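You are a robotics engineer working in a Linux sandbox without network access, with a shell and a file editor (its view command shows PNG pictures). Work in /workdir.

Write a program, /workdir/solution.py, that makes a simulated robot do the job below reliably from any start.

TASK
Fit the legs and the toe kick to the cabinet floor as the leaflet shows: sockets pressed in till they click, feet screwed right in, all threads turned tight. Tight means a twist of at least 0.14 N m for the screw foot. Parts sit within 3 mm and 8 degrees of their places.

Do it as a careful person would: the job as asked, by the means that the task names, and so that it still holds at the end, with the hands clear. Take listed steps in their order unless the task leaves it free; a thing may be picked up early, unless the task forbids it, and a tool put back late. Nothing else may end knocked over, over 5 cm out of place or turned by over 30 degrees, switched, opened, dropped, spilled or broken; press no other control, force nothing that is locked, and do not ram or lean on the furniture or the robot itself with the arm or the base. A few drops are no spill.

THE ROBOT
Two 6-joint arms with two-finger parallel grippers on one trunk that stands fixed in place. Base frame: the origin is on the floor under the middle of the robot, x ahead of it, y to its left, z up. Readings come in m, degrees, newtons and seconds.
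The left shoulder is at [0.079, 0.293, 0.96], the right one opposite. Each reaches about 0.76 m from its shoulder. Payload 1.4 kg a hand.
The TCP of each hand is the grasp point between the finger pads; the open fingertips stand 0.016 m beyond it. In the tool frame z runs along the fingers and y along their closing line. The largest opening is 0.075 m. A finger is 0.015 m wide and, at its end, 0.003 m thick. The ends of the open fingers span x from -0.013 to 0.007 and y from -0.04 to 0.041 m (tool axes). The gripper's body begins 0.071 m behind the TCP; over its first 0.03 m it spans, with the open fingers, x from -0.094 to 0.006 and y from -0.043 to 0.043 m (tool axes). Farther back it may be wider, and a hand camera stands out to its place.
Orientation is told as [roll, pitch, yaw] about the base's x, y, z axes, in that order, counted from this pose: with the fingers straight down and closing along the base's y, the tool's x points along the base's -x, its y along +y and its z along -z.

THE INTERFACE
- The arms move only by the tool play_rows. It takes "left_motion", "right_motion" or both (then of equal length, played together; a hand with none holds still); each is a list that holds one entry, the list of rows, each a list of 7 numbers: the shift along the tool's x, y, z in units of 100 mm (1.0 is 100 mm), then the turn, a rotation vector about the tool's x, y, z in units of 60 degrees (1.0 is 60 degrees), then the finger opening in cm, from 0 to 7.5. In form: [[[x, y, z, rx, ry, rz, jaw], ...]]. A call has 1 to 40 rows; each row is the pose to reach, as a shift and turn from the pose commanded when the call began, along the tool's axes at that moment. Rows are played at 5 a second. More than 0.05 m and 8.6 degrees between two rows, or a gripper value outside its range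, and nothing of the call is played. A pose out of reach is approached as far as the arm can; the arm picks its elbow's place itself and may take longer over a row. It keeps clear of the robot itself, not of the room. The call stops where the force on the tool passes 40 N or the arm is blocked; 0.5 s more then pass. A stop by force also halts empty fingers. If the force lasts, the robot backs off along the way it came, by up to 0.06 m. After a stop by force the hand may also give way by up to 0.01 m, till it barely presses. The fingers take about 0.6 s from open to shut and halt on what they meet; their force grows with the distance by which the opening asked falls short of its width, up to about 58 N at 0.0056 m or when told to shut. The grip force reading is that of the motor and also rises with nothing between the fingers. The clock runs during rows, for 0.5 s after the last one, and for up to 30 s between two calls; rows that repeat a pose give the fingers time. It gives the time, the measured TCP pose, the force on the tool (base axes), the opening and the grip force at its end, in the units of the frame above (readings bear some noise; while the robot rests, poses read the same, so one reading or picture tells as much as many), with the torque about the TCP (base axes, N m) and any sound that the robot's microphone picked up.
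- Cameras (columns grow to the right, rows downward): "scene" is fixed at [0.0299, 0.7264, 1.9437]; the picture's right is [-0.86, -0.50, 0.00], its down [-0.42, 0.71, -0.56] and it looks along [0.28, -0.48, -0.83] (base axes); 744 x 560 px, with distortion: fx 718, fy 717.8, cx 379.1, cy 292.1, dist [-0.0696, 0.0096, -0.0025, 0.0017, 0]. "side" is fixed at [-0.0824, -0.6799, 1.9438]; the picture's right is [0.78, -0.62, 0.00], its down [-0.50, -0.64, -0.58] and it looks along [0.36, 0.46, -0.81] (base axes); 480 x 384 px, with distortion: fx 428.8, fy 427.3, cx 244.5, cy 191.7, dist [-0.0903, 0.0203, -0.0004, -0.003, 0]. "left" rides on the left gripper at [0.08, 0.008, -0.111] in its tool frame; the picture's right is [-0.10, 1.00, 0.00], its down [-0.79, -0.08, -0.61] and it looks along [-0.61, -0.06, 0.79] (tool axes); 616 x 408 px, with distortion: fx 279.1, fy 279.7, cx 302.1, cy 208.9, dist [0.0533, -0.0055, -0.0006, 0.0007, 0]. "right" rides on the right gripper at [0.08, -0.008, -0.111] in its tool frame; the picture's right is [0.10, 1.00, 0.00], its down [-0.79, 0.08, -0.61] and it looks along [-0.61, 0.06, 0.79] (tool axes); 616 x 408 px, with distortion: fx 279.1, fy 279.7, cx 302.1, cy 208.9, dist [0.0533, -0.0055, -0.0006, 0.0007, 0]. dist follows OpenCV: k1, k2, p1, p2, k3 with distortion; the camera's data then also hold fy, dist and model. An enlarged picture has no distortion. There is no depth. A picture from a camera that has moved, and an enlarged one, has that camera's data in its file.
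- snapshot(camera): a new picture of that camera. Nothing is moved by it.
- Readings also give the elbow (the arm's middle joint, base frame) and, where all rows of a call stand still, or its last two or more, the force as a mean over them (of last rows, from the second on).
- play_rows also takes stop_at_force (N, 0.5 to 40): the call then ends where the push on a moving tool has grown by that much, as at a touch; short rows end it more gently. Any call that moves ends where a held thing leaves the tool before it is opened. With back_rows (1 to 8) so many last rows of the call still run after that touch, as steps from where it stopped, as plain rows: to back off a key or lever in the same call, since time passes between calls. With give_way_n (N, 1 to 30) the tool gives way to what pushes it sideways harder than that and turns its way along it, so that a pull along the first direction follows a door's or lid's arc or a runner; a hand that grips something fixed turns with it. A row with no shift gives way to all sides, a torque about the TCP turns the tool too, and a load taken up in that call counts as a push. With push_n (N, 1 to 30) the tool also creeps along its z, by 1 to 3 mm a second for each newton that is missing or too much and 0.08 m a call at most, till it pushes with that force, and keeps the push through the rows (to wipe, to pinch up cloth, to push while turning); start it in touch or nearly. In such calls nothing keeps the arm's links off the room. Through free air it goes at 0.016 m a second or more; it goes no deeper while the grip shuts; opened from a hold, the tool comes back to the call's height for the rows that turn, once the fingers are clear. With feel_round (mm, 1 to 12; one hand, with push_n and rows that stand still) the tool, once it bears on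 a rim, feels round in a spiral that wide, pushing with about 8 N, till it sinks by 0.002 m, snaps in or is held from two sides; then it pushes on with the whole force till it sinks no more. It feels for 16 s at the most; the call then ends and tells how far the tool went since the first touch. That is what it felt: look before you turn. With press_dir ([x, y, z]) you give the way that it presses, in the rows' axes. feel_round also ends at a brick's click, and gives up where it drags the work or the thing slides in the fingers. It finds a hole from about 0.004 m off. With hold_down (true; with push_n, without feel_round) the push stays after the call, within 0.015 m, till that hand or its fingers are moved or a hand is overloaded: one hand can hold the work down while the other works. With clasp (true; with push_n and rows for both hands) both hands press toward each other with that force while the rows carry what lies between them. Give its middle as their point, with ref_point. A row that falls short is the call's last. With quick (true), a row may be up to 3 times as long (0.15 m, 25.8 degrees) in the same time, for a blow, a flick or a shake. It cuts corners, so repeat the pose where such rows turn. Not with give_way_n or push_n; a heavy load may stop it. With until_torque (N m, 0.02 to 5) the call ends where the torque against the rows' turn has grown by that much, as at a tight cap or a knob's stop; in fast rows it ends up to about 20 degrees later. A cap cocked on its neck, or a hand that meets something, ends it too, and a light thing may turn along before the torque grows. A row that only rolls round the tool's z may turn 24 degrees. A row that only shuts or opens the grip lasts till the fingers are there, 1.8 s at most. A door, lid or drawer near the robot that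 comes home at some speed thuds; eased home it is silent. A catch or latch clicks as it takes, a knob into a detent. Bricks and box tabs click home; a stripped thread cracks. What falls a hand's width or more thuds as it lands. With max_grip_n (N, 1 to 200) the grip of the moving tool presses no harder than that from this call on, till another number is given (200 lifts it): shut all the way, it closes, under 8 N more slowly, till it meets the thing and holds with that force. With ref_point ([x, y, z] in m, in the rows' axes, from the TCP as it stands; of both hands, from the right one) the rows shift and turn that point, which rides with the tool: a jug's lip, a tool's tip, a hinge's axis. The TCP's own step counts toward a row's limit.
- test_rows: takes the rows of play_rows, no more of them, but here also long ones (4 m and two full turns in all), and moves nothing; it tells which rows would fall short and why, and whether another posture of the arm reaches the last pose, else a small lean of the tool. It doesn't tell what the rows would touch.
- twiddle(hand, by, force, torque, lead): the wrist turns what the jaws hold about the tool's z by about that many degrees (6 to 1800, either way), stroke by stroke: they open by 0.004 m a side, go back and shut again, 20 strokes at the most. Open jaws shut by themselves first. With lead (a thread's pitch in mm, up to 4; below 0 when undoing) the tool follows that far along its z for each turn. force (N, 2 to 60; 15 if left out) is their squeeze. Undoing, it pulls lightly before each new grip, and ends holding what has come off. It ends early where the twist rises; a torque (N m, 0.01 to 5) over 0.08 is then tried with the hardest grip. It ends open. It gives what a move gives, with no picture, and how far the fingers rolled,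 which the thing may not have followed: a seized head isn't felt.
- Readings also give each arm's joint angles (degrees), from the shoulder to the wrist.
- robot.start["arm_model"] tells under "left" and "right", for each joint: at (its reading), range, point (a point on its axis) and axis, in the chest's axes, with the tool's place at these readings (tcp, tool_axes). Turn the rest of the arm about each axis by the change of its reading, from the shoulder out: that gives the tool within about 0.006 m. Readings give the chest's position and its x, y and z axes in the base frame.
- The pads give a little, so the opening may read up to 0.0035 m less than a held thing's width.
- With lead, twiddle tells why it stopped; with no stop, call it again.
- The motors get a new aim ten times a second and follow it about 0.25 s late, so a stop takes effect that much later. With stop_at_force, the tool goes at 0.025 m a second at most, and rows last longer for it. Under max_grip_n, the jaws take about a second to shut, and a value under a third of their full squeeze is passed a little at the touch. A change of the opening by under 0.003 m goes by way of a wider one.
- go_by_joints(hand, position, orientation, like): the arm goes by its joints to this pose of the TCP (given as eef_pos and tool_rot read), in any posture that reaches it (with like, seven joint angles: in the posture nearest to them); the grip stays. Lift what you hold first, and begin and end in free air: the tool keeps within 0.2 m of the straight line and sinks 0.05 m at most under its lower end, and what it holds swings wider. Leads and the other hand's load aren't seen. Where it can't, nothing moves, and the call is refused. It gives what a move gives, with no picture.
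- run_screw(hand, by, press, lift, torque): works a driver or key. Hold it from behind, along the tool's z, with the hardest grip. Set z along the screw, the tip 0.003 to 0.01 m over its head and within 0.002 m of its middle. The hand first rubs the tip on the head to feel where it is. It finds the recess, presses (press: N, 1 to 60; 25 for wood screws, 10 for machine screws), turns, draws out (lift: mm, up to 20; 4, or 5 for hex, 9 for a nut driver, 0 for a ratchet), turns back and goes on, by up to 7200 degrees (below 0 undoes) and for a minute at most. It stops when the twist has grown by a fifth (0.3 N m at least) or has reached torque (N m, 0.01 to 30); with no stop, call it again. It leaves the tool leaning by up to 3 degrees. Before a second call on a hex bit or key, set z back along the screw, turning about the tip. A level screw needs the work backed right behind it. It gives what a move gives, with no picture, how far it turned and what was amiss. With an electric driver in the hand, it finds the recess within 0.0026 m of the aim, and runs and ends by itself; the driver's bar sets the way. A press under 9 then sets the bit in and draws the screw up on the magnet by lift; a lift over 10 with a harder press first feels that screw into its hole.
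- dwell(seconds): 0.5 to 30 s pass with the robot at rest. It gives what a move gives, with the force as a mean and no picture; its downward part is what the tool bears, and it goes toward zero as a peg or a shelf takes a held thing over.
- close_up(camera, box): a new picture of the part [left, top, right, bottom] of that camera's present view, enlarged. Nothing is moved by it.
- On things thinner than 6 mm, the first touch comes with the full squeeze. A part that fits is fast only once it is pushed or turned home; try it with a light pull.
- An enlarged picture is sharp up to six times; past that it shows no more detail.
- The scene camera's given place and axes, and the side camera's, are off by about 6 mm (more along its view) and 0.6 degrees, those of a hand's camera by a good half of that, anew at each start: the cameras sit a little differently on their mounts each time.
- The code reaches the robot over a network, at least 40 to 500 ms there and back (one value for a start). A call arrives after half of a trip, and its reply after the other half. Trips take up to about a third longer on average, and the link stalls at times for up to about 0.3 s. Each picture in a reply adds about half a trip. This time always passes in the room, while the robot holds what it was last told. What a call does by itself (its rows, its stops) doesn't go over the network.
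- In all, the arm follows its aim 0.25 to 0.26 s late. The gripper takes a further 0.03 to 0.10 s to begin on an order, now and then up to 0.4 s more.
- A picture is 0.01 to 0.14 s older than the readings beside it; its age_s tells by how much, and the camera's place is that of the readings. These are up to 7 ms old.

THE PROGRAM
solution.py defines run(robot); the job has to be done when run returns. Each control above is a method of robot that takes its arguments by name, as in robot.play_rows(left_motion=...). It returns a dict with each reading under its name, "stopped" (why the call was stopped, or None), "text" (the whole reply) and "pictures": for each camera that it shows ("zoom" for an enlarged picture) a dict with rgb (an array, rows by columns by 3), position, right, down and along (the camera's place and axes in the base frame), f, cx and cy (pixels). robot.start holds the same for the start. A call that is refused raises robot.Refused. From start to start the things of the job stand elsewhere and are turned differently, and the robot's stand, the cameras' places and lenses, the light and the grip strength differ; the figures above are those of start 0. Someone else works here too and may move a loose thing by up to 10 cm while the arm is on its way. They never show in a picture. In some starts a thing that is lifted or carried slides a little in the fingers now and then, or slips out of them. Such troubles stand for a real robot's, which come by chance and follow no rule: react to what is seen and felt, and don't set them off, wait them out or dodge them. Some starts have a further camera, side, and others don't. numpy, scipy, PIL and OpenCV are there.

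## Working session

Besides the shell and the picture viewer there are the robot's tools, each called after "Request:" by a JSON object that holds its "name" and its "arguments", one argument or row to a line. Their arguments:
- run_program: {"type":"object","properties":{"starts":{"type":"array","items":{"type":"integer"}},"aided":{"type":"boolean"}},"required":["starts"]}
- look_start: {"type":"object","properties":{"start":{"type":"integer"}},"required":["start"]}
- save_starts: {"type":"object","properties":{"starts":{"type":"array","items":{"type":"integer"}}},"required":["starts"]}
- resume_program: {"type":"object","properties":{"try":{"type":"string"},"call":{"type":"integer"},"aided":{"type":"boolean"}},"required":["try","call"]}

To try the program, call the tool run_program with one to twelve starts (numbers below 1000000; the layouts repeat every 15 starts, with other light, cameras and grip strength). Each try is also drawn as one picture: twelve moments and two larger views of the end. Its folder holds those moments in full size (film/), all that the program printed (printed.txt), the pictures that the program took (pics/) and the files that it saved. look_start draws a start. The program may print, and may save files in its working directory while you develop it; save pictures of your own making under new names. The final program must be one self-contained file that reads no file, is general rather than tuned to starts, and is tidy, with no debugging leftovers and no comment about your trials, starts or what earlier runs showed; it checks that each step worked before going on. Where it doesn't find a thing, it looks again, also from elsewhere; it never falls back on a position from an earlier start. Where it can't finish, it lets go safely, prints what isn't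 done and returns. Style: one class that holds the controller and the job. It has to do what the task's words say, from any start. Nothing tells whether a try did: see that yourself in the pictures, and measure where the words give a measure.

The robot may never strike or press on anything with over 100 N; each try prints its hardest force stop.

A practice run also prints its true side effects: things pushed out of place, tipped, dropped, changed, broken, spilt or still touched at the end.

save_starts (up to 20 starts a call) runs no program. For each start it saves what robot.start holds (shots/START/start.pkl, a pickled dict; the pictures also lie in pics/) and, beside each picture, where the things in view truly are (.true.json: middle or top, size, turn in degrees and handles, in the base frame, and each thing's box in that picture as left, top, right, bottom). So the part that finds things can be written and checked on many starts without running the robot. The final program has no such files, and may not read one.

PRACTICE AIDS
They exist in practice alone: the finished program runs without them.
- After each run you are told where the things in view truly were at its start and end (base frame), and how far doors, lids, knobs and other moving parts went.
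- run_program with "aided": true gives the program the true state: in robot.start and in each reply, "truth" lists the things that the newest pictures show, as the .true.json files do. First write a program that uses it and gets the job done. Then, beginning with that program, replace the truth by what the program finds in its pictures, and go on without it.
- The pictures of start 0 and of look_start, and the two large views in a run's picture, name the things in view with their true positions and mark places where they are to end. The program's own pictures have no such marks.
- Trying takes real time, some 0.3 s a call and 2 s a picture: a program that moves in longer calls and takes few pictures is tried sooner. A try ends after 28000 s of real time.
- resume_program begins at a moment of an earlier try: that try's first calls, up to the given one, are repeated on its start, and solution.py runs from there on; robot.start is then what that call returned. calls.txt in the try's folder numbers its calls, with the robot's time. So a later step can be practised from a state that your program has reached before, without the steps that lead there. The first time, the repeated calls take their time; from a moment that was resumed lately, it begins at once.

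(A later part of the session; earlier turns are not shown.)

```bash
cd /workdir; cat src/a_geometry.py src/b_camera.py src/c_shapes.py
```

```text
"""Fits the legs and the toe kick to the cabinet floor.

Everything is worked out in the floor's frame: the origin lies on the bench under the middle of the hole
pattern, x points to the floor's back, y to its left and z up. Lengths are in metres, angles in radians.
"""
import itertools
from functools import lru_cache
from types import SimpleNamespace

import cv2
import numpy as np
from scipy import ndimage
from scipy.optimize import least_squares
from scipy.spatial import ConvexHull
from scipy.spatial.transform import Rotation

MM = 0.001
DEG = np.pi / 180
HANDS = ("left", "right")
BENCH_HEIGHT = 0.74
FLOOR_TOP = 18 * MM
FLOOR_X = (-0.157, 0.123)
FLOOR_Y = (-0.18, 0.18)
LEGS = np.array([(0.075, 0.12), (0.075, -0.12), (-0.075, 0.12), (-0.075, -0.12)])
PEGS = np.array([(x, y) for x in (-19 * MM, 19 * MM) for y in (-19 * MM, 19 * MM)])
HOLES = np.array([(*(leg + peg), FLOOR_TOP) for leg in LEGS for peg in PEGS])
UP = np.array([0.0, 0.0, 1.0])
FINGERS_DOWN = np.diag([-1.0, 1.0, -1.0])
OPEN = 75 * MM
STIFFNESS = np.array([80.0, 80.0, 80.0, 10.0, 10.0, 10.0])  # N m per radian that a joint trails its aim


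# ---------------------------------------------------------------------------------------------- rigid poses

def rigid(axes=np.eye(3), place=(0.0, 0.0, 0.0)):
    """4 x 4 poses from axes and places; both may be stacks."""
    axes, place = np.asarray(axes, float), np.asarray(place, float)
    pose = np.zeros(np.broadcast_shapes(axes.shape[:-2], place.shape[:-1]) + (4, 4))
    pose[..., :3, :3], pose[..., :3, 3], pose[..., 3, 3] = axes, place, 1.0
    return pose


def shift(x=0.0, y=0.0, z=0.0):
    return rigid(place=(x, y, z))


def about(axis, angle):
    """Turns about the x (0), y (1) or z (2) axis."""
    angle = np.asarray(angle, float)
    axes = np.zeros(angle.shape + (3, 3))
    i, j = (axis + 1) % 3, (axis + 2) % 3
    axes[..., axis, axis] = 1.0
    axes[..., i, i] = axes[..., j, j] = np.cos(angle)
    axes[..., j, i] = np.sin(angle)
    axes[..., i, j] = -np.sin(angle)
    return axes


def spin(axis, angle):
    return rigid(about(axis, angle))


def level(x, y, z, yaw=0.0):
    return rigid(about(2, yaw), (x, y, z))


def inverse(pose):
    axes = np.swapaxes(pose[..., :3, :3], -1, -2)
    return rigid(axes, -(axes @ pose[..., :3, 3:])[..., 0])


def carry(pose, points):
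    return np.asarray(points) @ np.swapaxes(pose[..., :3, :3], -1, -2) + pose[..., None, :3, 3]


def from_twist(twist):
    """The pose with this shift and rotation vector."""
    twist = np.asarray(twist, float)
    return rigid(Rotation.from_rotvec(twist[..., 3:]).as_matrix(), twist[..., :3])


def to_twist(pose):
    return np.concatenate([pose[..., :3, 3], Rotation.from_matrix(pose[..., :3, :3]).as_rotvec()], -1)


def blend(start, end, share):
    """Poses at these shares of the straight way between two poses."""
    return start @ from_twist(np.multiply.outer(share, to_twist(inverse(start) @ end)))


def heading(pose):
    return np.arctan2(pose[..., 1, 0], pose[..., 0, 0])


def lean(pose):
    return np.arccos(np.clip(pose[..., 2, 2], -1, 1))


def wrap(angle, period=2 * np.pi):
    return (angle + period / 2) % period - period / 2


def unit(vector):
    return vector / np.maximum(np.linalg.norm(vector, axis=-1, keepdims=True), 1e-12)


def apart(a, b):
    """Distance between the origins of two poses."""
    return np.linalg.norm(a[..., :3, 3] - b[..., :3, 3], axis=-1)


def tool_pose(place, yaw=0.0, pitch=0.0):
    """A hand whose fingers close level and lean by pitch towards yaw, with the camera below them."""
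    return rigid(about(2, yaw) @ about(1, -np.asarray(pitch)) @ FINGERS_DOWN, place)


# ----------------------------------------------------------------------------------------------- kinematics
# Joints: swivel, shoulder, elbow, wrist pitch, wrist bend, roll.

def arm_links(model, chest):
    """Link lengths and joint limits out of the robot's own description of an arm."""
    point, axis = np.array(model["point"]) + chest, np.array(model["axis"])
    at, limits = np.radians(model["at"]), np.radians(model["range"])
    outward = np.cross(axis[1], UP)
    upper, fore = point[3] - point[1], point[4] - point[3]
    wrist = point[5] - axis[5] * (axis[5] @ (point[5] - point[4]))
    swivel = np.abs(limits[0]).min()
    return SimpleNamespace(
        base=np.array([*point[0, :2], point[1, 2]]), shoulder=outward @ (point[1] - point[0]),
        upper=np.linalg.norm(upper), fore=np.linalg.norm(fore), wrist=np.linalg.norm(wrist - point[4]),
        crank=np.arctan2(outward @ fore, fore[2]) - at[1] - at[3],
        tcp=np.array(model["tool_axes"]) @ (np.array(model["tcp"]) + chest - wrist),
        limits=np.array([(-swivel, swivel), limits[1], limits[3], limits[4], limits[5] - np.pi / 2, limits[6]]))


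def arm_points(links, joints):
    """Places of the elbow, the wrist's pitch axis and the wrist's centre."""
    swivel, shoulder, elbow, pitch = np.moveaxis(joints, -1, 0)[:4]
    out, up, points = links.shoulder, 0.0, []
    for length, angle in ((links.upper, shoulder), (links.fore, shoulder + elbow + links.crank),
                          (links.wrist, shoulder + elbow + pitch)):
        out, up = out + length * np.sin(angle), up + length * np.cos(angle)
        points.append(links.base + np.stack([out * np.cos(swivel), out * np.sin(swivel), up], -1))
    return points


def forward(links, joints):
    axes = (about(2, joints[..., 0]) @ about(1, joints[..., 1:4].sum(-1))
            @ about(0, joints[..., 4]) @ about(2, joints[..., 5]))
    return rigid(axes, arm_points(links, joints)[2] + axes @ links.tcp)


def backward(links, pose):
    """Joints for a pose, elbow up, and the length by which the arm could still stretch."""
    wrist = pose[..., :3, 3] - pose[..., :3, :3] @ links.tcp - links.base
    swivel = np.arctan2(wrist[..., 1], wrist[..., 0])
    axes = about(2, -swivel) @ pose[..., :3, :3]
    slope = np.arctan2(axes[..., 0, 2], axes[..., 2, 2]) % (2 * np.pi)
    out = np.hypot(wrist[..., 0], wrist[..., 1]) - links.shoulder - links.wrist * np.sin(slope)
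    up = wrist[..., 2] - links.wrist * np.cos(slope)
    span = np.hypot(out, up)
    fold = np.arccos(np.clip((span ** 2 - links.upper ** 2 - links.fore ** 2) / (2 * links.upper * links.fore), -1, 1))
    shoulder = np.arctan2(out, up) - np.arctan2(links.fore * np.sin(fold), links.upper + links.fore * np.cos(fold))
    elbow = fold - links.crank
    joints = np.stack([swivel, shoulder, elbow, slope - shoulder - elbow, -np.arcsin(np.clip(axes[..., 1, 2], -1, 1)),
                       np.arctan2(axes[..., 1, 0], axes[..., 1, 1])], -1)
    return joints, links.upper + links.fore - span


def jacobian(links, joints):
    """Shift and turn of the TCP, in the base's axes, per radian of each joint."""
    step = 1e-5
    here, moved = forward(links, joints), forward(links, joints + step * np.eye(6))
    turn = Rotation.from_matrix(moved[:, :3, :3] @ here[:3, :3].T).as_rotvec()
    return np.hstack([moved[:, :3, 3] - here[:3, 3], turn]).T / step


# What the readings don't tell is held in one vector of errors per arm.
ZEROS, SAG, PLAY, STAND, MOUNT = slice(0, 6), slice(6, 12), slice(12, 18), slice(18, 24), slice(24, 30)
ERROR_SPREAD = np.r_[np.array([0.5, 0.7, 0.7, 4, 3, 4]) * DEG, np.array([0.01, 0.4, 0.4, 0.5, 0.4, 0.01]) * DEG,
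                     [0.1 * DEG] * 6, [25 * MM] * 3, [1 * DEG] * 3, [2.5 * MM] * 3, [0.3 * DEG] * 3]


def joint_errors(errors, joints, play=0.0):
    """How far the links stand from what the motors read."""
    shoulder, fore, slope = (joints[..., 1:n].sum(-1) for n in (2, 3, 4))
    none, hand = np.zeros_like(slope), np.sin(slope) * np.cos(joints[..., 4])
    load = np.stack([none, np.sin(shoulder) + 0.7 * np.sin(fore) + 0.2 * hand - 1, np.sin(fore) + 0.3 * hand - 1,
                     hand, np.sin(joints[..., 4]) * np.cos(slope), none], -1)
    return errors[ZEROS] + errors[SAG] * load + errors[PLAY] * play


def true_stand(arm, errors):
    """From the robot's base frame to the floor's frame, as this arm sees it."""
    return arm.stand @ rigid(place=arm.links.base) @ from_twist(errors[STAND]) @ rigid(place=-arm.links.base)


def true_pose(arm, joints, play=0.0, errors=None):
    errors = arm.errors if errors is None else errors
    return true_stand(arm, errors) @ forward(arm.links, joints + joint_errors(errors, joints, play))


def joints_for(arm, pose):
    """Motor angles that truly put the TCP at a pose, and how much room (radians) the tightest joint has left."""
    links, stretch = backward(arm.links, inverse(true_stand(arm, arm.errors)) @ pose)
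    joints = links - joint_errors(arm.errors, links)
    room = np.minimum(joints - arm.links.limits[:, 0], arm.links.limits[:, 1] - joints).min(-1)
    fold = np.minimum(joints[..., 2], links[..., 2]) + arm.links.crank
    return joints, np.minimum(room, np.where(stretch > 0, (fold - 8 * DEG) / 2, stretch * 10 - 4 * DEG))


# -------------------------------------------------------------------------------------------------- pictures

def make_view(picture):
    """A picture with its lens; pose is the camera's as the robot gives it, until it is corrected."""
    axes = np.array([picture[name] for name in ("right", "down", "along")], float).T
    left, _, right = np.linalg.svd(axes)
    return SimpleNamespace(
        rgb=np.asarray(picture["rgb"]), pose=rigid(left @ right, picture["position"]),
        focal=np.array([picture["f"], picture.get("fy", picture["f"])], float),
        centre=np.array([picture["cx"], picture["cy"]], float),
        dist=np.array(picture["dist"] if picture.get("dist") is not None else np.zeros(5), float),
        size=np.array(picture["rgb"].shape[1::-1]), hand=None, screens=[], blurs={})


def project(view, points, pose=None):
    """Pixels of points; those behind the camera or beyond the lens's reach land far outside the picture."""
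    pose = view.pose if pose is None else pose
    local = (points - pose[:3, 3]) @ pose[:3, :3]
    depth = np.maximum(local[..., 2], 1e-4)
    x, y = local[..., 0] / depth, local[..., 1] / depth
    if view.dist.any():
        k1, k2, p1, p2, k3 = view.dist
        r2 = np.minimum(x * x + y * y, 2.5)
        gain = 1 + r2 * (k1 + r2 * (k2 + r2 * k3))
        x, y = x * gain + 2 * p1 * x * y + p2 * (r2 + 2 * x * x), y * gain + p1 * (r2 + 2 * y * y) + 2 * p2 * x * y
    return np.clip(np.stack([x, y], -1) * view.focal + view.centre, -1e4, 1e4)


def in_picture(view, pixels, border=2):
    return ((pixels >= border) & (pixels < view.size - 1 - border)).all(-1)


def rays(view, pixels):
    """Directions of pixels in the camera's own axes."""
    lens = np.array([[view.focal[0], 0, view.centre[0]], [0, view.focal[1], view.centre[1]], [0, 0, 1]])
    flat = cv2.undistortPoints(np.asarray(pixels, float).reshape(-1, 1, 2), lens, view.dist)[:, 0]
    return np.c_[flat, np.ones(len(flat))]


def on_plane(pose, directions, height):
    directions = directions @ pose[:3, :3].T
    return pose[:3, 3] + directions * ((height - pose[2, 3]) / np.minimum(directions[:, 2], -1e-6))[:, None]


def sample(image, pixels):
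    pixels = np.asarray(pixels, np.float32)
    return cv2.remap(image, pixels[..., 0], pixels[..., 1], cv2.INTER_LINEAR, borderMode=cv2.BORDER_REPLICATE)


def dark_spots(view, width):
    """Centres of small dark ovals on a light ground, up to about width pixels across."""
    grey = view.rgb.astype(np.float32).mean(2)
    size = 2 * int(0.7 * width) + 3
    ground = cv2.morphologyEx(cv2.GaussianBlur(grey, (0, 0), 0.7), cv2.MORPH_CLOSE, np.ones((size, size), np.uint8))
    dark = (ground - grey) / (ground + 1)
    labels, _ = ndimage.label((dark > 0.27) & (ground > 0.3 * np.percentile(grey, 98)))
    spots = []
    for number, box in enumerate(ndimage.find_objects(labels), 1):
        spot = labels[box] == number
        if max(spot.shape) > 1.3 * width + 2 or spot.sum() < max(3, 0.5 * spot.size, 0.015 * width ** 2):
            continue
        box = tuple(slice(max(side.start - 2, 0), side.stop + 2) for side in box)
        weight = np.clip(dark[box] - 0.1, 0, 0.35)
        rim = np.r_[weight[0], weight[-1], weight[:, 0], weight[:, -1]]
        if rim.max() < 0.12:
            row, column = ndimage.center_of_mass(weight)
            spots.append((box[1].start + column, box[0].start + row))
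    return np.array(spots).reshape(-1, 2)


def match_pattern(points):
    """The level pose of the hole pattern among points, with its back facing away from the robot, or None."""
    best, best_score = None, 5.5
    gaps = points[None, :, :2] - points[:, None, :2]
    for first, second in zip(*np.nonzero(np.abs(np.linalg.norm(gaps, axis=2) - 38 * MM) < 3 * MM)):
        for turn, hole in itertools.product((0, np.pi / 2), HOLES):
            pose = level(*points[first, :2], 0, np.arctan2(*gaps[first, second, ::-1]) + turn) @ shift(*-hole[:2])
            for reach in (15 * MM, 7 * MM):
                distance = np.linalg.norm(carry(pose, HOLES)[:, None, :2] - points[None, :, :2], axis=2)
                near = distance.min(1) < reach
                if near.sum() < 6:
                    break
                model, seen = HOLES[near, :2] @ [1, 1j], points[distance.argmin(1)[near], :2] @ [1, 1j]
                yaw = np.angle(np.vdot(model - model.mean(), seen - seen.mean()))
                middle = seen.mean() - np.exp(1j * yaw) * model.mean()
                pose = level(middle.real, middle.imag, 0, yaw)
            else:
                score = np.clip(1.2 - distance.min(1) / (10 * MM), 0, 1).sum()
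                if score > best_score and len(set(np.nonzero(near)[0] // 4)) > 2:
                    best, best_score = pose, score
    if best is not None and best[:2, 0] @ best[:2, 3] < 0:
        best = best @ spin(2, np.pi)
    return best


def pose_from_holes(view, spots, guess, spread, reach):
    """The camera's pose from the holes that lie within reach (pixels) of where a guess puts them.

    Gives the pose, its covariance in the camera's axes and the number of holes, or None.
    """
    pose, fit = guess, None
    for reach in (reach, max(reach / 3, 1.5), 1.2):
        distance = np.linalg.norm(project(view, HOLES, pose)[:, None] - spots[None], axis=2)
        near = distance.min(1, initial=np.inf) < reach
        if near.sum() < 4:
            return None
        holes, pixels = HOLES[near], spots[distance.argmin(1)[near]]
        fit = least_squares(lambda twist: np.r_[(project(view, holes, guess @ from_twist(twist)) - pixels).ravel() / 0.15,
                                                twist / spread], np.zeros(6), loss="soft_l1", x_scale=spread)
        pose = guess @ from_twist(fit.x)
    return SimpleNamespace(pose=pose, covariance=np.linalg.inv(fit.jac.T @ fit.jac), count=len(holes))


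def search_holes(view, spots, tcp):
    """Like pose_from_holes for a hand's camera whose pose may still be off by several degrees about the TCP."""
    directions, guesses = rays(view, spots), []
    for turn in itertools.product(np.arange(-9, 10, 3) * DEG, repeat=3):
        guess = tcp @ from_twist(np.r_[0, 0, 0, turn]) @ inverse(tcp) @ view.pose
        offsets = (HOLES[None, :, :2] - on_plane(guess, directions, FLOOR_TOP)[:, None, :2]).reshape(-1, 2)
        offsets = offsets[np.linalg.norm(offsets, axis=1) < 45 * MM]
        if len(offsets):
            votes = np.clip(1 - np.linalg.norm(offsets[:, None] - offsets[None], axis=2) / (8 * MM), 0, 1).sum(1)
            guesses.append((votes.max(), shift(*offsets[votes.argmax()]) @ guess))
    guesses.sort(key=lambda entry: -entry[0])
    fits = [pose_from_holes(view, spots, guess, np.r_[[0.03] * 3, [0.1] * 3], 8) for _, guess in guesses[:6]]
    return max((fit for fit in fits if fit and fit.count >= 8), key=lambda fit: fit.count, default=None)


# ----------------------------------------------------------------------------------------------------- shapes
# A shape is a set of convex prisms with points along their edges. Sizes here are in millimetres.

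def box(x, y):
    return np.array([(x[0], y[0]), (x[1], y[0]), (x[1], y[1]), (x[0], y[1])], float)


def square(side):
    return box((-side / 2, side / 2), (-side / 2, side / 2))


def disc(diameter, sides=36):
    angles = np.arange(sides) * 2 * np.pi / sides
    return diameter / 2 * np.c_[np.cos(angles), np.sin(angles)]


def prism(outline, low, high, pose=np.eye(4), solid=True, spacing=2.5):
    """A prism over an anticlockwise outline; one that is not solid is a hole or a line, and shows its top alone."""
    sides = np.roll(outline, -1, 0) - outline
    tangents = np.c_[unit(sides), np.zeros(len(sides))]
    normals = np.cross(tangents, UP)
    edges = []
    for corner, side, tangent, normal, before in zip(outline, sides, tangents, normals, np.roll(normals, 1, 0)):
        runs = [(np.r_[corner, high], np.r_[side, 0], UP, normal if solid else UP, True)]
        if solid:
            runs += [(np.r_[corner, low], np.r_[side, 0], -UP, normal, True),
                     (np.r_[corner, low], UP * (high - low), before, normal, before @ normal < 0.9)]
        for start, run, first, second, sharp in runs:
            count = max(1, int(np.linalg.norm(run) / spacing + 0.3))
            edges += [np.r_[(start + run * (n + 0.5) / count) * MM, unit(run), first, second, sharp] for n in range(count)]
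    edges = np.array(edges)
    corners = carry(pose, np.array([(*corner, z) for corner in outline for z in (low, high)]) * MM)
    return SimpleNamespace(
        edges=np.hstack([carry(pose, edges[:, :3]), *(edges[:, n:n + 3] @ pose[:3, :3].T for n in (3, 6, 9)), edges[:, 12:]]),
        solids=[convex(corners)] if solid else [], corners=corners)


def convex(corners):
    """A convex body: its planes, and a ball round it."""
    middle = corners.mean(0)
    return SimpleNamespace(planes=np.unique(ConvexHull(corners).equations.round(7), axis=0), corners=corners,
                           middle=middle, radius=np.linalg.norm(corners - middle, axis=1).max())


def joined(*prisms):
    return SimpleNamespace(edges=np.vstack([one.edges for one in prisms]),
                           solids=[solid for one in prisms for solid in one.solids],
                           corners=np.vstack([one.corners for one in prisms]))


def hidden(points, eye, solids, pose=np.eye(4), margin=0.0):
    """Which points these solids, grown by a margin, hide from the eye."""
    points, eye = carry(inverse(pose), points), carry(inverse(pose), [eye])[0]
    ways = unit(points - eye)
    covered = np.zeros(len(points), bool)
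    for solid in solids:
        near = np.linalg.norm(np.cross(ways, solid.middle - eye), axis=1) < solid.radius + 2 * margin
        near = np.nonzero(near & ~covered)[0]
        outside = solid.planes[:, :3] @ eye + solid.planes[:, 3] - margin
        slope = (points[near] - eye) @ solid.planes[:, :3].T
        share = -outside / np.where(np.abs(slope) < 1e-9, 1e-9, slope)
        enter = np.where(slope <= -1e-9, share, 0).max(1, initial=0)
        covered[near] = enter < np.where(slope > -1e-9, share, 1).min(1, initial=1)
    return covered


def visible_edges(view, shape, pose, screens=()):
    """The rows of a shape's edges that a view shows, past the screens: pairs of a shape and its pose."""
    points, eye = shape.edges[:, :3], carry(inverse(pose), [view.pose[:3, 3]])[0]
    towards = unit(eye - points)
    first, second = (np.sum(towards * shape.edges[:, n:n + 3], 1) > 0 for n in (6, 9))
    rows = np.nonzero(np.where(shape.edges[:, 12] > 0, first | second, first != second))[0]
    rows = rows[in_picture(view, project(view, carry(pose, points[rows])), 4)]
    rows = rows[~hidden(points[rows] + towards[rows] * 0.4 * MM, eye, shape.solids)]
    for screen, screen_pose in (*view.screens, *screens):
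        lifted = carry(pose, points[rows] + towards[rows] * 1.5 * MM)
        rows = rows[~hidden(lifted, view.pose[:3, 3], screen.solids, screen_pose, 0.7 * MM)]
    return rows


def smoothed(view, level_number):
    """The picture at a contrast that shows dark things too, blurred by 2 ** level_number * 0.7 pixels."""
    if level_number not in view.blurs:
        toned = (view.rgb / np.float32(np.percentile(view.rgb[::4, ::4], 80) + 10) + np.float32(0.04)) ** np.float32(0.6)
        view.blurs[level_number] = cv2.GaussianBlur(toned.astype(np.float32), (0, 0), 0.7 * 2 ** level_number)
    return view.blurs[level_number]


def edge_profiles(view, shape, pose, reach, screens=(), steps=12):
    """How much of an edge the picture shows across each visible edge point, within reach (metres) either way.

    Gives the rows, the profiles, the shift across each edge per twist of the shape, and the profiles' step, in metres.
    """
    rows = visible_edges(view, shape, pose, screens)
    points, tangents = shape.edges[rows, :3], shape.edges[rows, 3:6]
    pixels = project(view, carry(pose, points))
    slopes = np.stack([project(view, carry(pose, points + 1e-5 * axis)) - pixels for axis in np.eye(3)], -1) / 1e-5
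    along = (slopes @ tangents[..., None])[..., 0]
    scale = view.focal[0] / np.linalg.norm(carry(pose, [shape.corners.mean(0)])[0] - view.pose[:3, 3])
    keep = np.linalg.norm(along, axis=1) > 0.25 * scale
    if not keep.any():
        return None
    rows, points, pixels, slopes, along = rows[keep], points[keep], pixels[keep], slopes[keep], unit(along[keep])
    across = along[:, ::-1] * [1, -1]
    step = max(reach * scale / steps, 0.5)
    image = smoothed(view, int(np.clip(np.log2(step * 1.3), 0, 4)))
    line = pixels[:, None] + np.arange(-steps - 1, steps + 2)[:, None] * step * across[:, None]
    wide = np.clip(scale * 0.7 * MM, 1, 5) * along[:, None]
    colours = [sample(image, line + n * wide) for n in (-1, 0, 1)]
    change = sum(colours) / 3
    change = np.linalg.norm(change[:, 2:] - change[:, :-2], axis=2) / min(step, 1.0)
    crossing = np.linalg.norm(colours[2] - colours[0], axis=2)[:, 1:-1] / max(1.0, np.linalg.norm(wide[0]) / step / 2)
    moves = (across[:, None] @ slopes)[:, 0] / scale
    return SimpleNamespace(rows=rows, change=change, clean=change / (change + 0.7 * crossing + 0.05),
                           moves=np.c_[moves, np.cross(points, moves)], step=step / scale, pixel=1 / scale)


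def edge_peaks(profile, count=3):
    """Offsets (metres) and weights of the clearest edges in each profile."""
    change = profile.change
    left, middle, right = change[:, :-2], change[:, 1:-1], change[:, 2:]
    weights = np.where((middle > left) & (middle >= right), profile.clean[:, 1:-1] ** 2, 0)
    weights *= (middle / ndimage.maximum_filter1d(change + 1e-6, 7, axis=1)[:, 1:-1]) ** 2
    offsets = np.arange(middle.shape[1]) - middle.shape[1] // 2 + (left - right) / np.minimum(2 * (left - 2 * middle + right), -1e-9)
    best = np.argsort(-weights, axis=1)[:, :count]
    weights = np.take_along_axis(weights, best, 1)
    return np.where(weights > 0, np.take_along_axis(offsets, best, 1), 0) * profile.step, weights


def edge_evidence(views, shape, pose, reach, screens):
    """The edge profiles of several views as one, with their peaks; None where too little of the shape shows."""
    profiles = [profile for profile in (edge_profiles(view, shape, pose, reach, screens) for view in views) if profile]
    if sum(len(profile.rows) for profile in profiles) < 8:
        return None
    offsets, weights = (np.vstack(column) for column in zip(*map(edge_peaks, profiles)))
    steps, pixels = (np.concatenate([np.full(len(profile.rows), getattr(profile, name)) for profile in profiles])
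                     for name in ("step", "pixel"))
    return SimpleNamespace(moves=np.vstack([profile.moves for profile in profiles]), offsets=offsets, weights=weights,
                           steps=steps, pixels=pixels, clean=np.vstack([profile.clean for profile in profiles]))


def likely_states(evidence, root, count):
    """The best few of many random states (twists in units of their spread), by the edges that they would lie on."""
    tries = np.vstack([np.zeros(6), np.random.default_rng(0).uniform(-2.3, 2.3, (1500, 6))])
    tries *= np.where(np.linalg.norm(evidence.moves @ root, axis=0) > 0.3 * np.linalg.norm(evidence.steps), 1, 0)
    tries[::2] *= 0.5
    marks = np.pad(ndimage.gaussian_filter1d(evidence.clean ** 2, 0.8, axis=1), ((0, 0), (1, 1)))
    shifts = tries @ (evidence.moves @ root).T / evidence.steps
    places = np.clip(np.rint(shifts).astype(int) + marks.shape[1] // 2, 0, marks.shape[1] - 1)
    merit, best = marks[np.arange(len(marks)), places].mean(1) - 0.002 * (tries ** 2).sum(1), []
    for _ in range(count):
        best.append(merit.argmax())
        merit[((shifts - shifts[best[-1]]) ** 2).mean(1) < 4] = -np.inf
    return tries[list(dict.fromkeys(best))]


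def refine_shape(views, shape, guess, root, state, reach, screens):
    """Draws a shape's edges onto the nearest ones in the views, with a shrinking reach."""
    for last in (False, False, True):
        evidence = edge_evidence(views, shape, guess @ from_twist(root @ state), 1.5 * MM if last else reach, screens)
        if evidence is None:
            return None
        moves, change = evidence.moves @ root, np.zeros(6)
        for width in (2.5, 2.0, 1.5, 1.2, 1.0):
            sigma = width * np.hypot(evidence.steps, 0.15 * MM)
            misses = evidence.offsets - (moves @ change)[:, None]
            belief = evidence.weights * np.exp(-0.5 * (misses / sigma[:, None]) ** 2)
            belief /= belief.sum(1, keepdims=True) + 0.08
            doubt = np.linalg.inv(moves.T @ (moves * (belief.sum(1) / (3 * sigma) ** 2)[:, None]) + np.eye(6))
            change = change + doubt @ (moves.T @ ((belief * misses).sum(1) / (3 * sigma) ** 2) - state - change)
        state, reach = state + change, max(reach / 2, 2 * MM)
    misses = (evidence.offsets - (moves @ change)[:, None]) / np.hypot(0.7 * evidence.pixels, 0.35 * MM)[:, None]
    found = (np.clip(evidence.weights / 0.3, 0, 1) * np.exp(-0.5 * misses ** 2)).max(1)
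    return SimpleNamespace(pose=guess @ from_twist(root @ state), covariance=root @ doubt @ root.T, score=found.mean(),
                           count=len(found), merit=found.mean() - 0.002 * state @ state)


def fit_shape(views, shape, guess, spread, screens=(), starts=4):
    """The pose of a shape whose edges lie best on those in the views, or None where too little of it shows.

    spread tells how far the guess may be off: six deviations in its own axes, or the root of a covariance.
    The result's score is the share of the visible edge points that were found.
    """
    root = np.diag(spread) if np.ndim(spread) == 1 else spread
    swings = root[:3] + np.cross(root[3:].T, shape.corners[:, None]).swapaxes(1, 2)
    reach = max(2.4 * np.linalg.norm(swings, axis=2).max(), 2 * MM)
    evidence = edge_evidence(views, shape, guess, reach, screens)
    if evidence is None:
        return None
    fits = [refine_shape(views, shape, guess, root, state, max(reach / 3, 2 * MM), screens)
            for state in likely_states(evidence, root, starts)]
    return max(filter(None, fits), key=lambda fit: fit.merit, default=None)
```

```bash
cd /workdir; cat src/d_parts.py src/e_search.py src/f_plan.py
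```

```text
def finger_shape():
    """One finger in the tool's axes, with its pad in the plane y = 0."""
    rings = [(16, -10, 4, 3), (-5, -16, 6, 8), (-35, -35, 7, 20), (-55, -50, 8, 29), (-71, -100, 8, 29)]
    corners = [np.array([(x, y, z) for x in (near, far) for y in (0, thick)]) * MM for z, near, far, thick in rings]
    return SimpleNamespace(solids=[convex(np.vstack(pair)) for pair in zip(corners, corners[1:])])


FINGER = finger_shape()


def finger_screens(tcp, gap):
    return [(FINGER, tcp @ shift(y=gap / 2)), (FINGER, tcp @ shift(y=-gap / 2) @ np.diag([1.0, -1.0, 1.0, 1.0]))]


# Each part's origin is the middle of its lowest face as it is fitted; the clip's tab points along -x.
SOCKET = joined(prism(square(53.2), 10, 13.5), prism(square(39.5), 13.5, 37), prism(square(19.8), 14, 37, solid=False),
                *(prism(disc(7, 12) + peg / MM, 0, 10) for peg in PEGS))
TUBE = joined(prism(disc(34), 20, 91), prism(disc(26.8), 20, 91, solid=False), prism(square(17.6), 0, 20, spacing=1.5))
FOOT = joined(prism(disc(54.2), 26.5, 41.3), prism(disc(23.8, 24), 0, 26.5),
              prism(disc(45.3), 41, 42, solid=False), prism(disc(40.8), 41, 42, solid=False))
CLIP = joined(prism(disc(42.5), 0, 18), prism(disc(35.4), 0, 18, solid=False), prism(box((-34.3, -20.5), (-4, 4)), 0, 18),
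              prism(np.array([(-10.7, 0), (10.7, 0), (10.7, 12), (6, 18), (-6, 18), (-10.7, 12)]), -37.1, -34.3,
                    spin(2, np.pi / 2) @ spin(0, np.pi / 2)))
# The toe kick's origin is the middle of its back's lower edge; its channels face +x.
KICK = joined(prism(box((-16, 0), (-180, 180)), 0, 100, spacing=6),
              *(prism(box((0, 7), sorted((y + side * 5.8, y + side * 15.2))), 11.5, 58, spacing=4)
                for y in (-120, 120) for side in (-1, 1)))
STAND_SHAPE = joined(prism(box((-38, 22), (-92, 92)), -6, 0, spacing=20), prism(box((-28, 12), (-84, 84)), 0, 20, spacing=20))
POCKETS = np.array([(x, y, 6 * MM) for x in (-45 * MM, 45 * MM) for y in (-45 * MM, 45 * MM)])
HOLDER = joined(prism(square(160), 0, 24, spacing=6), *(prism(disc(27, 16) + pocket[:2] / MM, 6, 24, solid=False) for pocket in POCKETS))
FLOOR = joined(prism(box(np.divide(FLOOR_X, MM), np.divide(FLOOR_Y, MM)), 0, FLOOR_TOP / MM, spacing=8))
# The bench, and the strip at its back in which the leaflet stands.
BENCH = joined(prism(square(3000), -50, 0, spacing=3000))
LEAFLET = joined(prism(np.array([(295, 0), (600, 0), (600, 300), (455, 300)]), -290, 250, spin(0, np.pi / 2), spacing=600))


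class Kind(SimpleNamespace):
    """A kind of thing: count of them, colour, likeness under turns (0 if round), tilts in which it can rest, the
    height of its middle, and the width and height at which the fingers take it."""
    __hash__ = object.__hash__


KINDS = {kind.name: kind for kind in (
    Kind(name="holder", shape=HOLDER, count=2, colour=None, turns=4, tilts=(0,), middle=12 * MM),
    Kind(name="toe kick", shape=KICK, count=1, colour="grey", turns=1, tilts=(0,), middle=50 * MM, width=16 * MM, grip=83 * MM),
    Kind(name="socket", shape=SOCKET, count=4, colour="grey", turns=4, tilts=(0, 106, 180), middle=22 * MM, width=39.5 * MM, grip=29 * MM),
    Kind(name="tube", shape=TUBE, count=4, colour="grey", turns=4, tilts=(0, 90, 180), middle=55 * MM, width=34 * MM, grip=67 * MM),
    Kind(name="clip", shape=CLIP, count=2, colour="orange", turns=1, tilts=(0,), middle=9 * MM, width=42.5 * MM, grip=12 * MM),
    Kind(name="foot", shape=FOOT, count=4, colour="grey", turns=0, tilts=(0, 60, 90, 180), middle=32 * MM, width=54.2 * MM, grip=35 * MM))}


# ---------------------------------------------------------------------------------------------------- search

BENCH_AREA = (-0.26, 0.42, -0.62, 0.62)


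@lru_cache(None)
def resting(kind, tilt):
    """The pose of a thing that rests at this tilt (degrees) on the plane z = 0, with its middle over the origin."""
    pose = spin(1, tilt * DEG) @ shift(z=-kind.middle)
    return shift(z=-carry(pose, kind.shape.corners)[:, 2].min()) @ pose


def middle_of(thing):
    return carry(thing.pose, [(0, 0, thing.kind.middle)])[0]


def ground_height(places, grounds):
    """Height of the bench, or of the floor or holder that lies at these places."""
    heights = np.zeros(len(places))
    for shape, pose in grounds:
        local, low, high = carry(inverse(pose), places)[:, :2], shape.corners.min(0), shape.corners.max(0)
        heights[((local > low[:2]) & (local < high[:2])).all(1)] = high[2]
    return heights


def resting_spread(pose, sideways, height, turn, roll):
    """How far a resting thing may be from a guess, as the root of a covariance in its own axes."""
    root = np.zeros((6, 6))
    root[:3, :3] = pose[:3, :3].T * (sideways, sideways, height)
    if abs(pose[2, 2]) > 0.95:
        root[3:, 3:] = np.diag([0.4 * DEG, 0.4 * DEG, max(turn, roll)])
    else:
        root[3:, 3:] = np.c_[pose[2, :3] * turn, unit(np.cross(pose[2, :3], UP)) * 2 * DEG, UP * max(roll, DEG)]
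    return root


def coarse_view(view, place, scale):
    """A view shrunk to about scale pixels a metre at a place, with its colours and edges of eight directions marked."""
    share = min(1.0, scale * np.linalg.norm(place - view.pose[:3, 3]) / view.focal[0])
    rgb = cv2.resize(view.rgb, None, fx=share, fy=share, interpolation=cv2.INTER_AREA)
    small = SimpleNamespace(**{**vars(view), "rgb": rgb, "focal": view.focal * share, "blurs": {},
                               "centre": (view.centre + 0.5) * share - 0.5, "size": np.array(rgb.shape[1::-1])})
    slopes = [cv2.Sobel(smoothed(small, 0), cv2.CV_32F, *order, scale=0.25) for order in ((1, 0), (0, 1))]
    change = [np.linalg.norm(slopes[0] * float(np.cos(angle)) + slopes[1] * float(np.sin(angle)), axis=2)
              for angle in np.arange(8) * np.pi / 8]
    small.edges = np.stack([cv2.dilate((change[n] / (change[n] + 1.2 * change[n - 4] + 0.06)) ** 2, np.ones((3, 3), np.uint8))
                            for n in range(8)])
    red, green, blue = np.moveaxis(cv2.blur(rgb, (3, 3)) + np.float32(6), 2, 0)
    white = max(np.percentile(green, 97), 170)
    small.colours = {"grey": (red < 1.35 * blue) & (green < 0.8 * white), "orange": red > 1.5 * green, None: red > 0}
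    return small


@lru_cache(4000)
def outline(kind, direction):
    """Some edge points and tangents of a kind of thing as seen from a direction, and points on its face."""
    eye, points = np.array(direction, float), kind.shape.edges[:, :3]
    first, second = (kind.shape.edges[:, n:n + 3] @ eye > 0 for n in (6, 9))
    rows = np.nonzero(np.where(kind.shape.edges[:, 12] > 0, first | second, first != second))[0]
    rows = rows[~hidden(points[rows] + unit(eye) * 0.5 * MM, eye, kind.shape.solids)]
    rows = rows[np.linspace(0, len(rows) - 1, min(len(rows), 80)).astype(int)]
    return points[rows], kind.shape.edges[rows, 3:6], 0.85 * points[rows[::6]] + (0, 0, 0.15 * kind.middle)


def rough_matches(small, kind, pose, places):
    """How well a thing, turned as in pose, would match the edges and colours of a coarse view at each place."""
    near = rigid(place=places.mean(0)) @ pose
    points, tangents, face = outline(kind, tuple(np.rint(4 * unit(carry(inverse(near), [small.pose[:3, 3]])[0]))))
    along = project(small, carry(near, points + MM * tangents)) - project(small, carry(near, points))
    bins = np.rint(np.arctan2(along[:, 0], -along[:, 1]) / (np.pi / 8)).astype(int) % 8
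    pixels = project(small, carry(pose, np.vstack([points, face])) + places[:, None])
    columns, rows = np.moveaxis(np.clip(np.rint(pixels), 0, small.size - 1).astype(int), -1, 0)
    edges = small.edges[bins, rows[:, :len(points)], columns[:, :len(points)]]
    colour = small.colours[kind.colour][rows[:, len(points):], columns[:, len(points):]].mean(1)
    return np.where(in_picture(small, pixels[:, :len(points)]), edges, 0.2).mean(1) * np.minimum(0.5 + colour, 1)


def search_places(small, kind, area, grounds, step):
    """Places in an area at which a coarse view shows the kind's colour, in groups of near ones."""
    places = np.mgrid[area[0]:area[1]:step, area[2]:area[3]:step, 0:1].reshape(3, -1).T
    places[:, 2] = ground_height(places, grounds)
    places = np.vstack([places, *(carry(pose, POCKETS) for shape, pose in grounds if shape is HOLDER)])
    pixels = project(small, places + UP * kind.middle)
    keep = in_picture(small, pixels) & (places[:, :2] > area[::2]).all(1) & (places[:, :2] < area[1::2]).all(1)
    colour = ndimage.uniform_filter(small.colours[kind.colour].astype(np.float32), 25)
    places = places[keep][colour[tuple(pixels[keep, ::-1].astype(int).T)] > (0.2 if kind.colour == "orange" else 0.55)]
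    cells = np.floor((places[:, :2] - area[::2]) / (18 * step)) @ (1, 100)
    return [places[cells == cell] for cell in np.unique(cells)]


def search_view(view, kind, tilts, area, grounds, known, count):
    """The best fits of a kind of thing, resting at one of these tilts, in an area of a view; not on known things."""
    large = kind.name in ("holder", "toe kick")
    step = 7 * MM if large else 3.5 * MM
    centre = on_plane(view.pose, np.array([UP]), 0.0)[0]
    small = coarse_view(view, np.r_[np.clip(centre[:2], area[::2], area[1::2]), 0], 2.2 / step)
    rough = []
    for places in search_places(small, kind, area, grounds, step):
        places = places[~overlaps(kind, places + UP * kind.middle, known)]
        for tilt in tilts if len(places) else ():
            span = 360 if tilt % 180 else 360 / kind.turns if kind.turns else 1
            yaws = np.arange(-30, 31, 3) if kind.name == "toe kick" else np.arange(0, span, 6 if large else 15)
            for yaw in yaws:
                pose = spin(2, yaw * DEG) @ resting(kind, tilt)
                marks = rough_matches(small, kind, pose, places)
                rough += [(marks[n], places[n], pose) for n in np.argsort(-marks)[:6] if marks[n] > 0.3]
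    rough.sort(key=lambda entry: -entry[0])
    screens, tried, fits = [(thing.kind.shape, thing.pose) for thing in known], [], []
    for mark, place, pose in rough[:1500]:
        rivals = [other for other_place, other in tried if np.linalg.norm(other_place - place) < 7 * step]
        if len(rivals) < 2 and all(np.abs(other[:3, 2] - pose[:3, 2]).max() > 0.5 for other in rivals):
            tried.append((place, pose))
            spread = resting_spread(pose, step * 0.7, 2 * MM, (2 if large else 6) * DEG, 20 * DEG * (kind.name == "tube"))
            fit = fit_shape([view], kind.shape, rigid(place=place) @ pose, spread, screens, 2)
            if fit:
                fit.kind, fit.rough = kind, mark
                fits.append(fit)
        if len(tried) >= count:
            break
    return sorted(fits, key=lambda fit: -fit.merit)


def overlaps(kind, middles, things):
    """Which middles of a kind of thing lie too near one of these things for both to be there."""
    if kind.name == "holder":
        return np.array([any(thing.kind is kind and np.linalg.norm(middle_of(thing) - middle) < 0.15 for thing in things)
                         for middle in middles], bool)
    return distances(middles, [(thing.kind.shape, thing.pose) for thing in things if thing.kind.name != "holder"]) < 10 * MM


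def distances(points, bodies, reach=30 * MM):
    """How far each point is from the nearest of some bodies (pairs of a shape and its pose), up to reach."""
    flat = points.reshape(-1, 3)
    nearest = np.full(len(flat), reach)
    if len(flat):
        low, high = flat.min(0), flat.max(0)
        for shape, pose in bodies:
            corners = carry(pose, shape.corners)
            start, end = corners.min(0) - reach, corners.max(0) + reach
            if (start > high).any() or (end < low).any():
                continue
            near = np.nonzero(flat[:, 2] < end[2])[0]
            near = near[((flat[near] > start) & (flat[near] < end)).all(1)]
            local = carry(inverse(pose), flat[near])
            for solid in shape.solids:
                nearest[near] = np.minimum(nearest[near], (local @ solid.planes[:, :3].T + solid.planes[:, 3]).max(1, initial=-1))
    return nearest.reshape(points.shape[:-1])


# -------------------------------------------------------------------------------------------------- planning
# The hand and the arm are balls (x, y, z, radius) that must keep clear of the things and of the robot itself.

def lattice(x, y, z, step):
    sides = (np.linspace(low, high, 1 + int(np.ceil((high - low) / step))) for low, high in (x, y, z))
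    return np.array([(*point, 0.0) for point in itertools.product(*sides)]) * MM


FINGER_BALLS = np.vstack([lattice((near, far), (0, thick), (z, z), 30) for z, near, far, thick in (
    (16, -10, 4, 3), (5, -13, 5, 5.5), (-5, -16, 6, 8), (-20, -25, 7, 14), (-35, -35, 7, 20), (-56, -100, 8, 29))])
BODY_BALLS = np.vstack([lattice((-94, 6), (-43, 43), (-101, -62), 40), lattice((-30, 6), (-12, 12), (-62, -62), 18),
                        np.array([(-44, 0, -125, 30), (-44, 0, -166, 40), *((x, 0, -124, 8) for x in (20, 45, 70))]) * MM])
CAMERA_BALLS = lattice((-13, 13), (-13, 13), (-26, 0), 26)
SLAB = np.array([(-0.16, -0.435, 0.79), (0.16, 0.435, 0.86)])

# A grasp is a yaw and a pitch in the thing's own axes, with the TCP a short or a longer way back from the thing's axis.
YAWS = np.arange(24) * 15 * DEG
PITCHES = np.r_[-180:-30:10, -30:80:5, 80:180:10] * DEG
BACKS = np.array([5 * MM, 11.5 * MM])
SPARE = 18 * MM  # how much wider than a thing the fingers open
RISE = 45 * MM  # how far over a place the hand arrives and leaves
STAGING = 14.0  # the cost of setting a thing down and taking it anew


def hand_balls(arm, gap):
    finger = FINGER_BALLS + (0, gap / 2, 0, 0)
    return np.vstack([finger, finger * (1, -1, 1, 1), BODY_BALLS, np.c_[carry(arm.mount, CAMERA_BALLS[:, :3]), np.zeros(8)]])


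def load_balls(load):
    points = load.kind.shape.edges[:, :3]
    points = carry(load.grip, points[np.linspace(0, len(points) - 1, 150).astype(int)])
    return np.c_[points, np.zeros(len(points))]


def from_rod(points, start, end):
    start, way = start[..., None, :], (end - start)[..., None, :]
    share = np.clip(((points - start) * way).sum(-1) / (way * way).sum(-1), 0, 1)
    return np.linalg.norm(points - start - share[..., None] * way, axis=-1)


def own_clearance(arm, joints, balls):
    """How near the balls come to the robot's slab, and to the arm's own foot and upper part."""
    links, poses = arm.links, forward(arm.links, joints)
    clear = np.full(len(joints), 30 * MM)
    near = poses[:, 0, 3] < SLAB[1, 0] + np.abs(balls[:, :3]).max() + 30 * MM
    points, elbow = carry(poses[near], balls[:, :3]), arm_points(links, joints[near])[0]
    slab = np.linalg.norm(np.maximum(np.maximum(SLAB[0] - points, points - SLAB[1]), 0), axis=-1)
    foot = from_rod(points, links.base - 0.1 * UP, links.base) - 46 * MM
    upper = from_rod(points, links.base + links.shoulder * unit((elbow - links.base) * (1, 1, 0)), elbow) - 43 * MM
    clear[near] = (np.min([slab, foot, upper], 0) - balls[:, 3]).min(1, initial=30 * MM)
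    return clear


def clearance(arm, joints, balls, bodies):
    """How near the balls, the wrist and the forearm come to some bodies."""
    elbow, pitch, wrist = (carry(true_stand(arm, arm.errors), point) for point in arm_points(arm.links, joints))
    motor = wrist + 70 * MM * unit(np.cross(wrist - pitch, np.cross(UP, pitch - elbow)))
    links = np.stack([motor, *(pitch + (elbow - pitch) * share for share in (0, 0.2, 0.4, 0.6))], 1)
    points = np.concatenate([carry(true_pose(arm, joints), balls[:, :3]), links], 1)
    radii = np.r_[balls[:, 3], [40 * MM] * 5]
    thin = radii < 10 * MM
    return np.minimum((distances(points[:, thin], bodies, 38 * MM) - radii[thin]).min(1),
                      (distances(points[:, ~thin], bodies, 70 * MM) - radii[~thin]).min(1))


def pose_costs(arm, poses, gap, bodies, rise=RISE):
    """How awkward it is for a hand to come down onto each pose; infinite where it can't."""
    costs = np.full(len(poses), np.inf)
    fits = np.nonzero((poses[:, 2, 2] < -0.2) & (np.abs(poses[:, 2, 1]) < 0.14))[0]
    (joints, room), (raised, more_room) = (joints_for(arm, shift(z=z) @ poses[fits]) for z in (0, rise))
    room = np.minimum(room, more_room)
    fits, joints, raised, room = (column[room > 0] for column in (fits, joints, raised, room))
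    if len(fits):
        balls = hand_balls(arm, gap)
        own = np.minimum(own_clearance(arm, joints, balls), own_clearance(arm, raised, balls))
        clear = np.minimum(clearance(arm, joints, balls, bodies), own - 4 * MM)
        cost = (np.maximum(10 * MM - clear, 0) / (2.5 * MM)) ** 2 + (np.maximum(8 * DEG - room, 0) / (4 * DEG)) ** 2
        cost += 0.5 * joints[:, 5] ** 2 + 2 * joints[:, 4] ** 2 + 2 * np.arccos(-poses[fits, 2, 2]) ** 2
        costs[fits] = np.where(clear > 1 * MM, cost + 10 * (len(arm.sightings) < 5), np.inf)
    return costs


@lru_cache(None)
def grasps(kind):
    """The grasps of a kind of thing by yaw, pitch and depth, and what speaks against each."""
    yaw, pitch, back = np.meshgrid(YAWS, PITCHES, BACKS, indexing="ij")
    poses = shift(-8 * MM * (kind.name == "toe kick"), 0, kind.grip) @ tool_pose(np.zeros(3), yaw, pitch) @ rigid(place=-back[..., None] * UP)
    balls = np.vstack([(FINGER_BALLS + (0, (kind.width + spare) / 2, 0, 0)) * (1, side, 1, 1)
                       for spare in (9 * MM, SPARE) for side in (1, -1)] + [BODY_BALLS])
    clear = (distances(carry(poses, balls[:, :3]), [(kind.shape, np.eye(4))]) - balls[:, 3] * (balls[:, 3] < 10 * MM)).min(-1)
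    square_on = np.abs(wrap(yaw, np.pi / 2)) < DEG if kind.name in ("socket", "toe kick") else True
    liking = {"tube": 28 * DEG, "clip": 10 * DEG}.get(kind.name, 0.0)
    costs = 4 * (back > BACKS[0]) + 1.5 * (pitch - liking) ** 2 + 6 * (kind.name == "tube") * (np.abs(pitch) < 17 * DEG)
    return poses, np.where((clear > 3 * MM) & square_on, costs, np.inf).astype(np.float32)


def grasp_table(arms, kind, pose, bodies, rise=RISE):
    """The costs of all grasps of a thing at a pose, by arm, yaw, pitch and depth."""
    poses, costs = grasps(kind)
    usable = np.broadcast_to(np.isfinite(costs).any(0), costs.shape)
    table = np.full((len(arms), *costs.shape), np.inf, np.float32)
    for number, arm in enumerate(arms):
        table[number][usable] = pose_costs(arm, pose @ poses[usable], kind.width + SPARE, bodies, rise)
    return table


def turned_tables(table, step=1):
    """The tables for the same place with the thing turned about its own axis by each step-th of the yaws."""
    return np.stack([np.roll(table, -turn, 1) for turn in range(0, len(YAWS), step)])


def staging_values(kind, direct, tables):
    """The cost from each grasp onward, and from each staging pose onward, given that of going straight to a goal."""
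    own = grasps(kind)[1]
    held, resting_costs = direct + own, np.zeros(tables.shape[:2])
    for _ in range(3):
        resting_costs = (tables + held).min((2, 3, 4, 5)) + STAGING
        held = np.minimum(direct, (tables + resting_costs[..., None, None, None, None]).min((0, 1))) + own
    return held, resting_costs


def lifted(links, joints, height):
    """Joint angles with the hand higher and at an easy reach."""
    pose, offset = forward(links, joints), arm_points(links, joints)[1] - links.base
    out, up = np.hypot(*offset[:2]), offset[2] + height
    wanted = np.clip(out, min(out + height, 0.28), np.sqrt(max((links.upper + links.fore - 15 * MM) ** 2 - up ** 2, 0.08)) + links.shoulder)
    raised = backward(links, rigid(place=(wanted / out - 1) * offset * (1, 1, 0) + height * UP) @ pose)[0]
    return np.clip(raised, links.limits[:, 0] + DEG, links.limits[:, 1] - DEG) if height else joints


def through(corners, step=2 * DEG):
    """Joint angles along straight lines through the corners."""
    return np.vstack([corners[0], *(np.linspace(a, b, 2 + int(np.abs(b - a).max() / step))[1:] for a, b in zip(corners, corners[1:]))])


def find_route(arm, start, end, balls, bodies):
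    """Corners of a way in joint space that keeps well clear of everything, or as clear as may be; else None."""
    heights = (0, 0.03, 0.06, 0.1, 0.15, 0.2)
    routes = [(a + b + 0.3 * abs(a - b), [start, lifted(arm.links, start, a), lifted(arm.links, end, b), end])
              for a in heights for b in heights]
    for share in (0.5, 0.0, 1.0):
        hub = np.r_[start[0] + (end[0] - start[0]) * share, np.array([5, 90, 70]) * DEG, 0, start[5] + (end[5] - start[5]) * share]
        routes.append((1.0, [start, lifted(arm.links, start, 0.1), hub, lifted(arm.links, end, 0.1), end]))
    best, least = None, 14 * MM
    for _, corners in sorted(routes, key=lambda route: route[0]):
        path = through(corners)
        clear = np.minimum(clearance(arm, path, balls, bodies), own_clearance(arm, path, balls) + 12 * MM)
        poses = forward(arm.links, path)
        wanted = np.minimum(np.minimum(*(clear[n] - 2 * MM + 0.25 * apart(poses, poses[n]) for n in (0, -1))), 26 * MM)
        lack = (wanted - clear).max()
        if lack < least and clear.min() > min(clear[0], clear[-1], 12 * MM) - 2 * MM:
            best, least = corners[1:], lack - 1 * MM
            if lack <= 0:
                break
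    return best


def staging_spots(bodies, grounds, reserved, count=16):
    """Free, even places on the bench, the holders and the floor, well apart, none near the reserved ones."""
    places = np.mgrid[-0.15:0.26:0.015, -0.465:0.47:0.015, 0:1].reshape(3, -1).T
    places[:, 2] = ground_height(places, grounds)
    ring = np.c_[disc(72, 12) * MM, np.zeros(12)]
    even = (ground_height((places[:, None] + ring).reshape(-1, 3), grounds).reshape(-1, 12) == places[:, 2:]).all(1)
    free = np.where(even, distances(places + 12 * MM * UP, bodies, 0.09), 0)
    pockets = [(pocket, 45 * MM) for shape, pose in grounds if shape is HOLDER for pocket in carry(pose, POCKETS)]
    for place, reach in (*reserved, *pockets):
        free[np.linalg.norm(places[:, :2] - place[:2], axis=1) < reach] = 0
    spots = []
    while len(spots) < count and free.max() > 42 * MM:
        spots.append(places[(free - 0.02 * np.linalg.norm(places, axis=1) * (free > 0)).argmax()])
        free[np.linalg.norm(places - spots[-1], axis=1) < 75 * MM] = 0
    return spots
```

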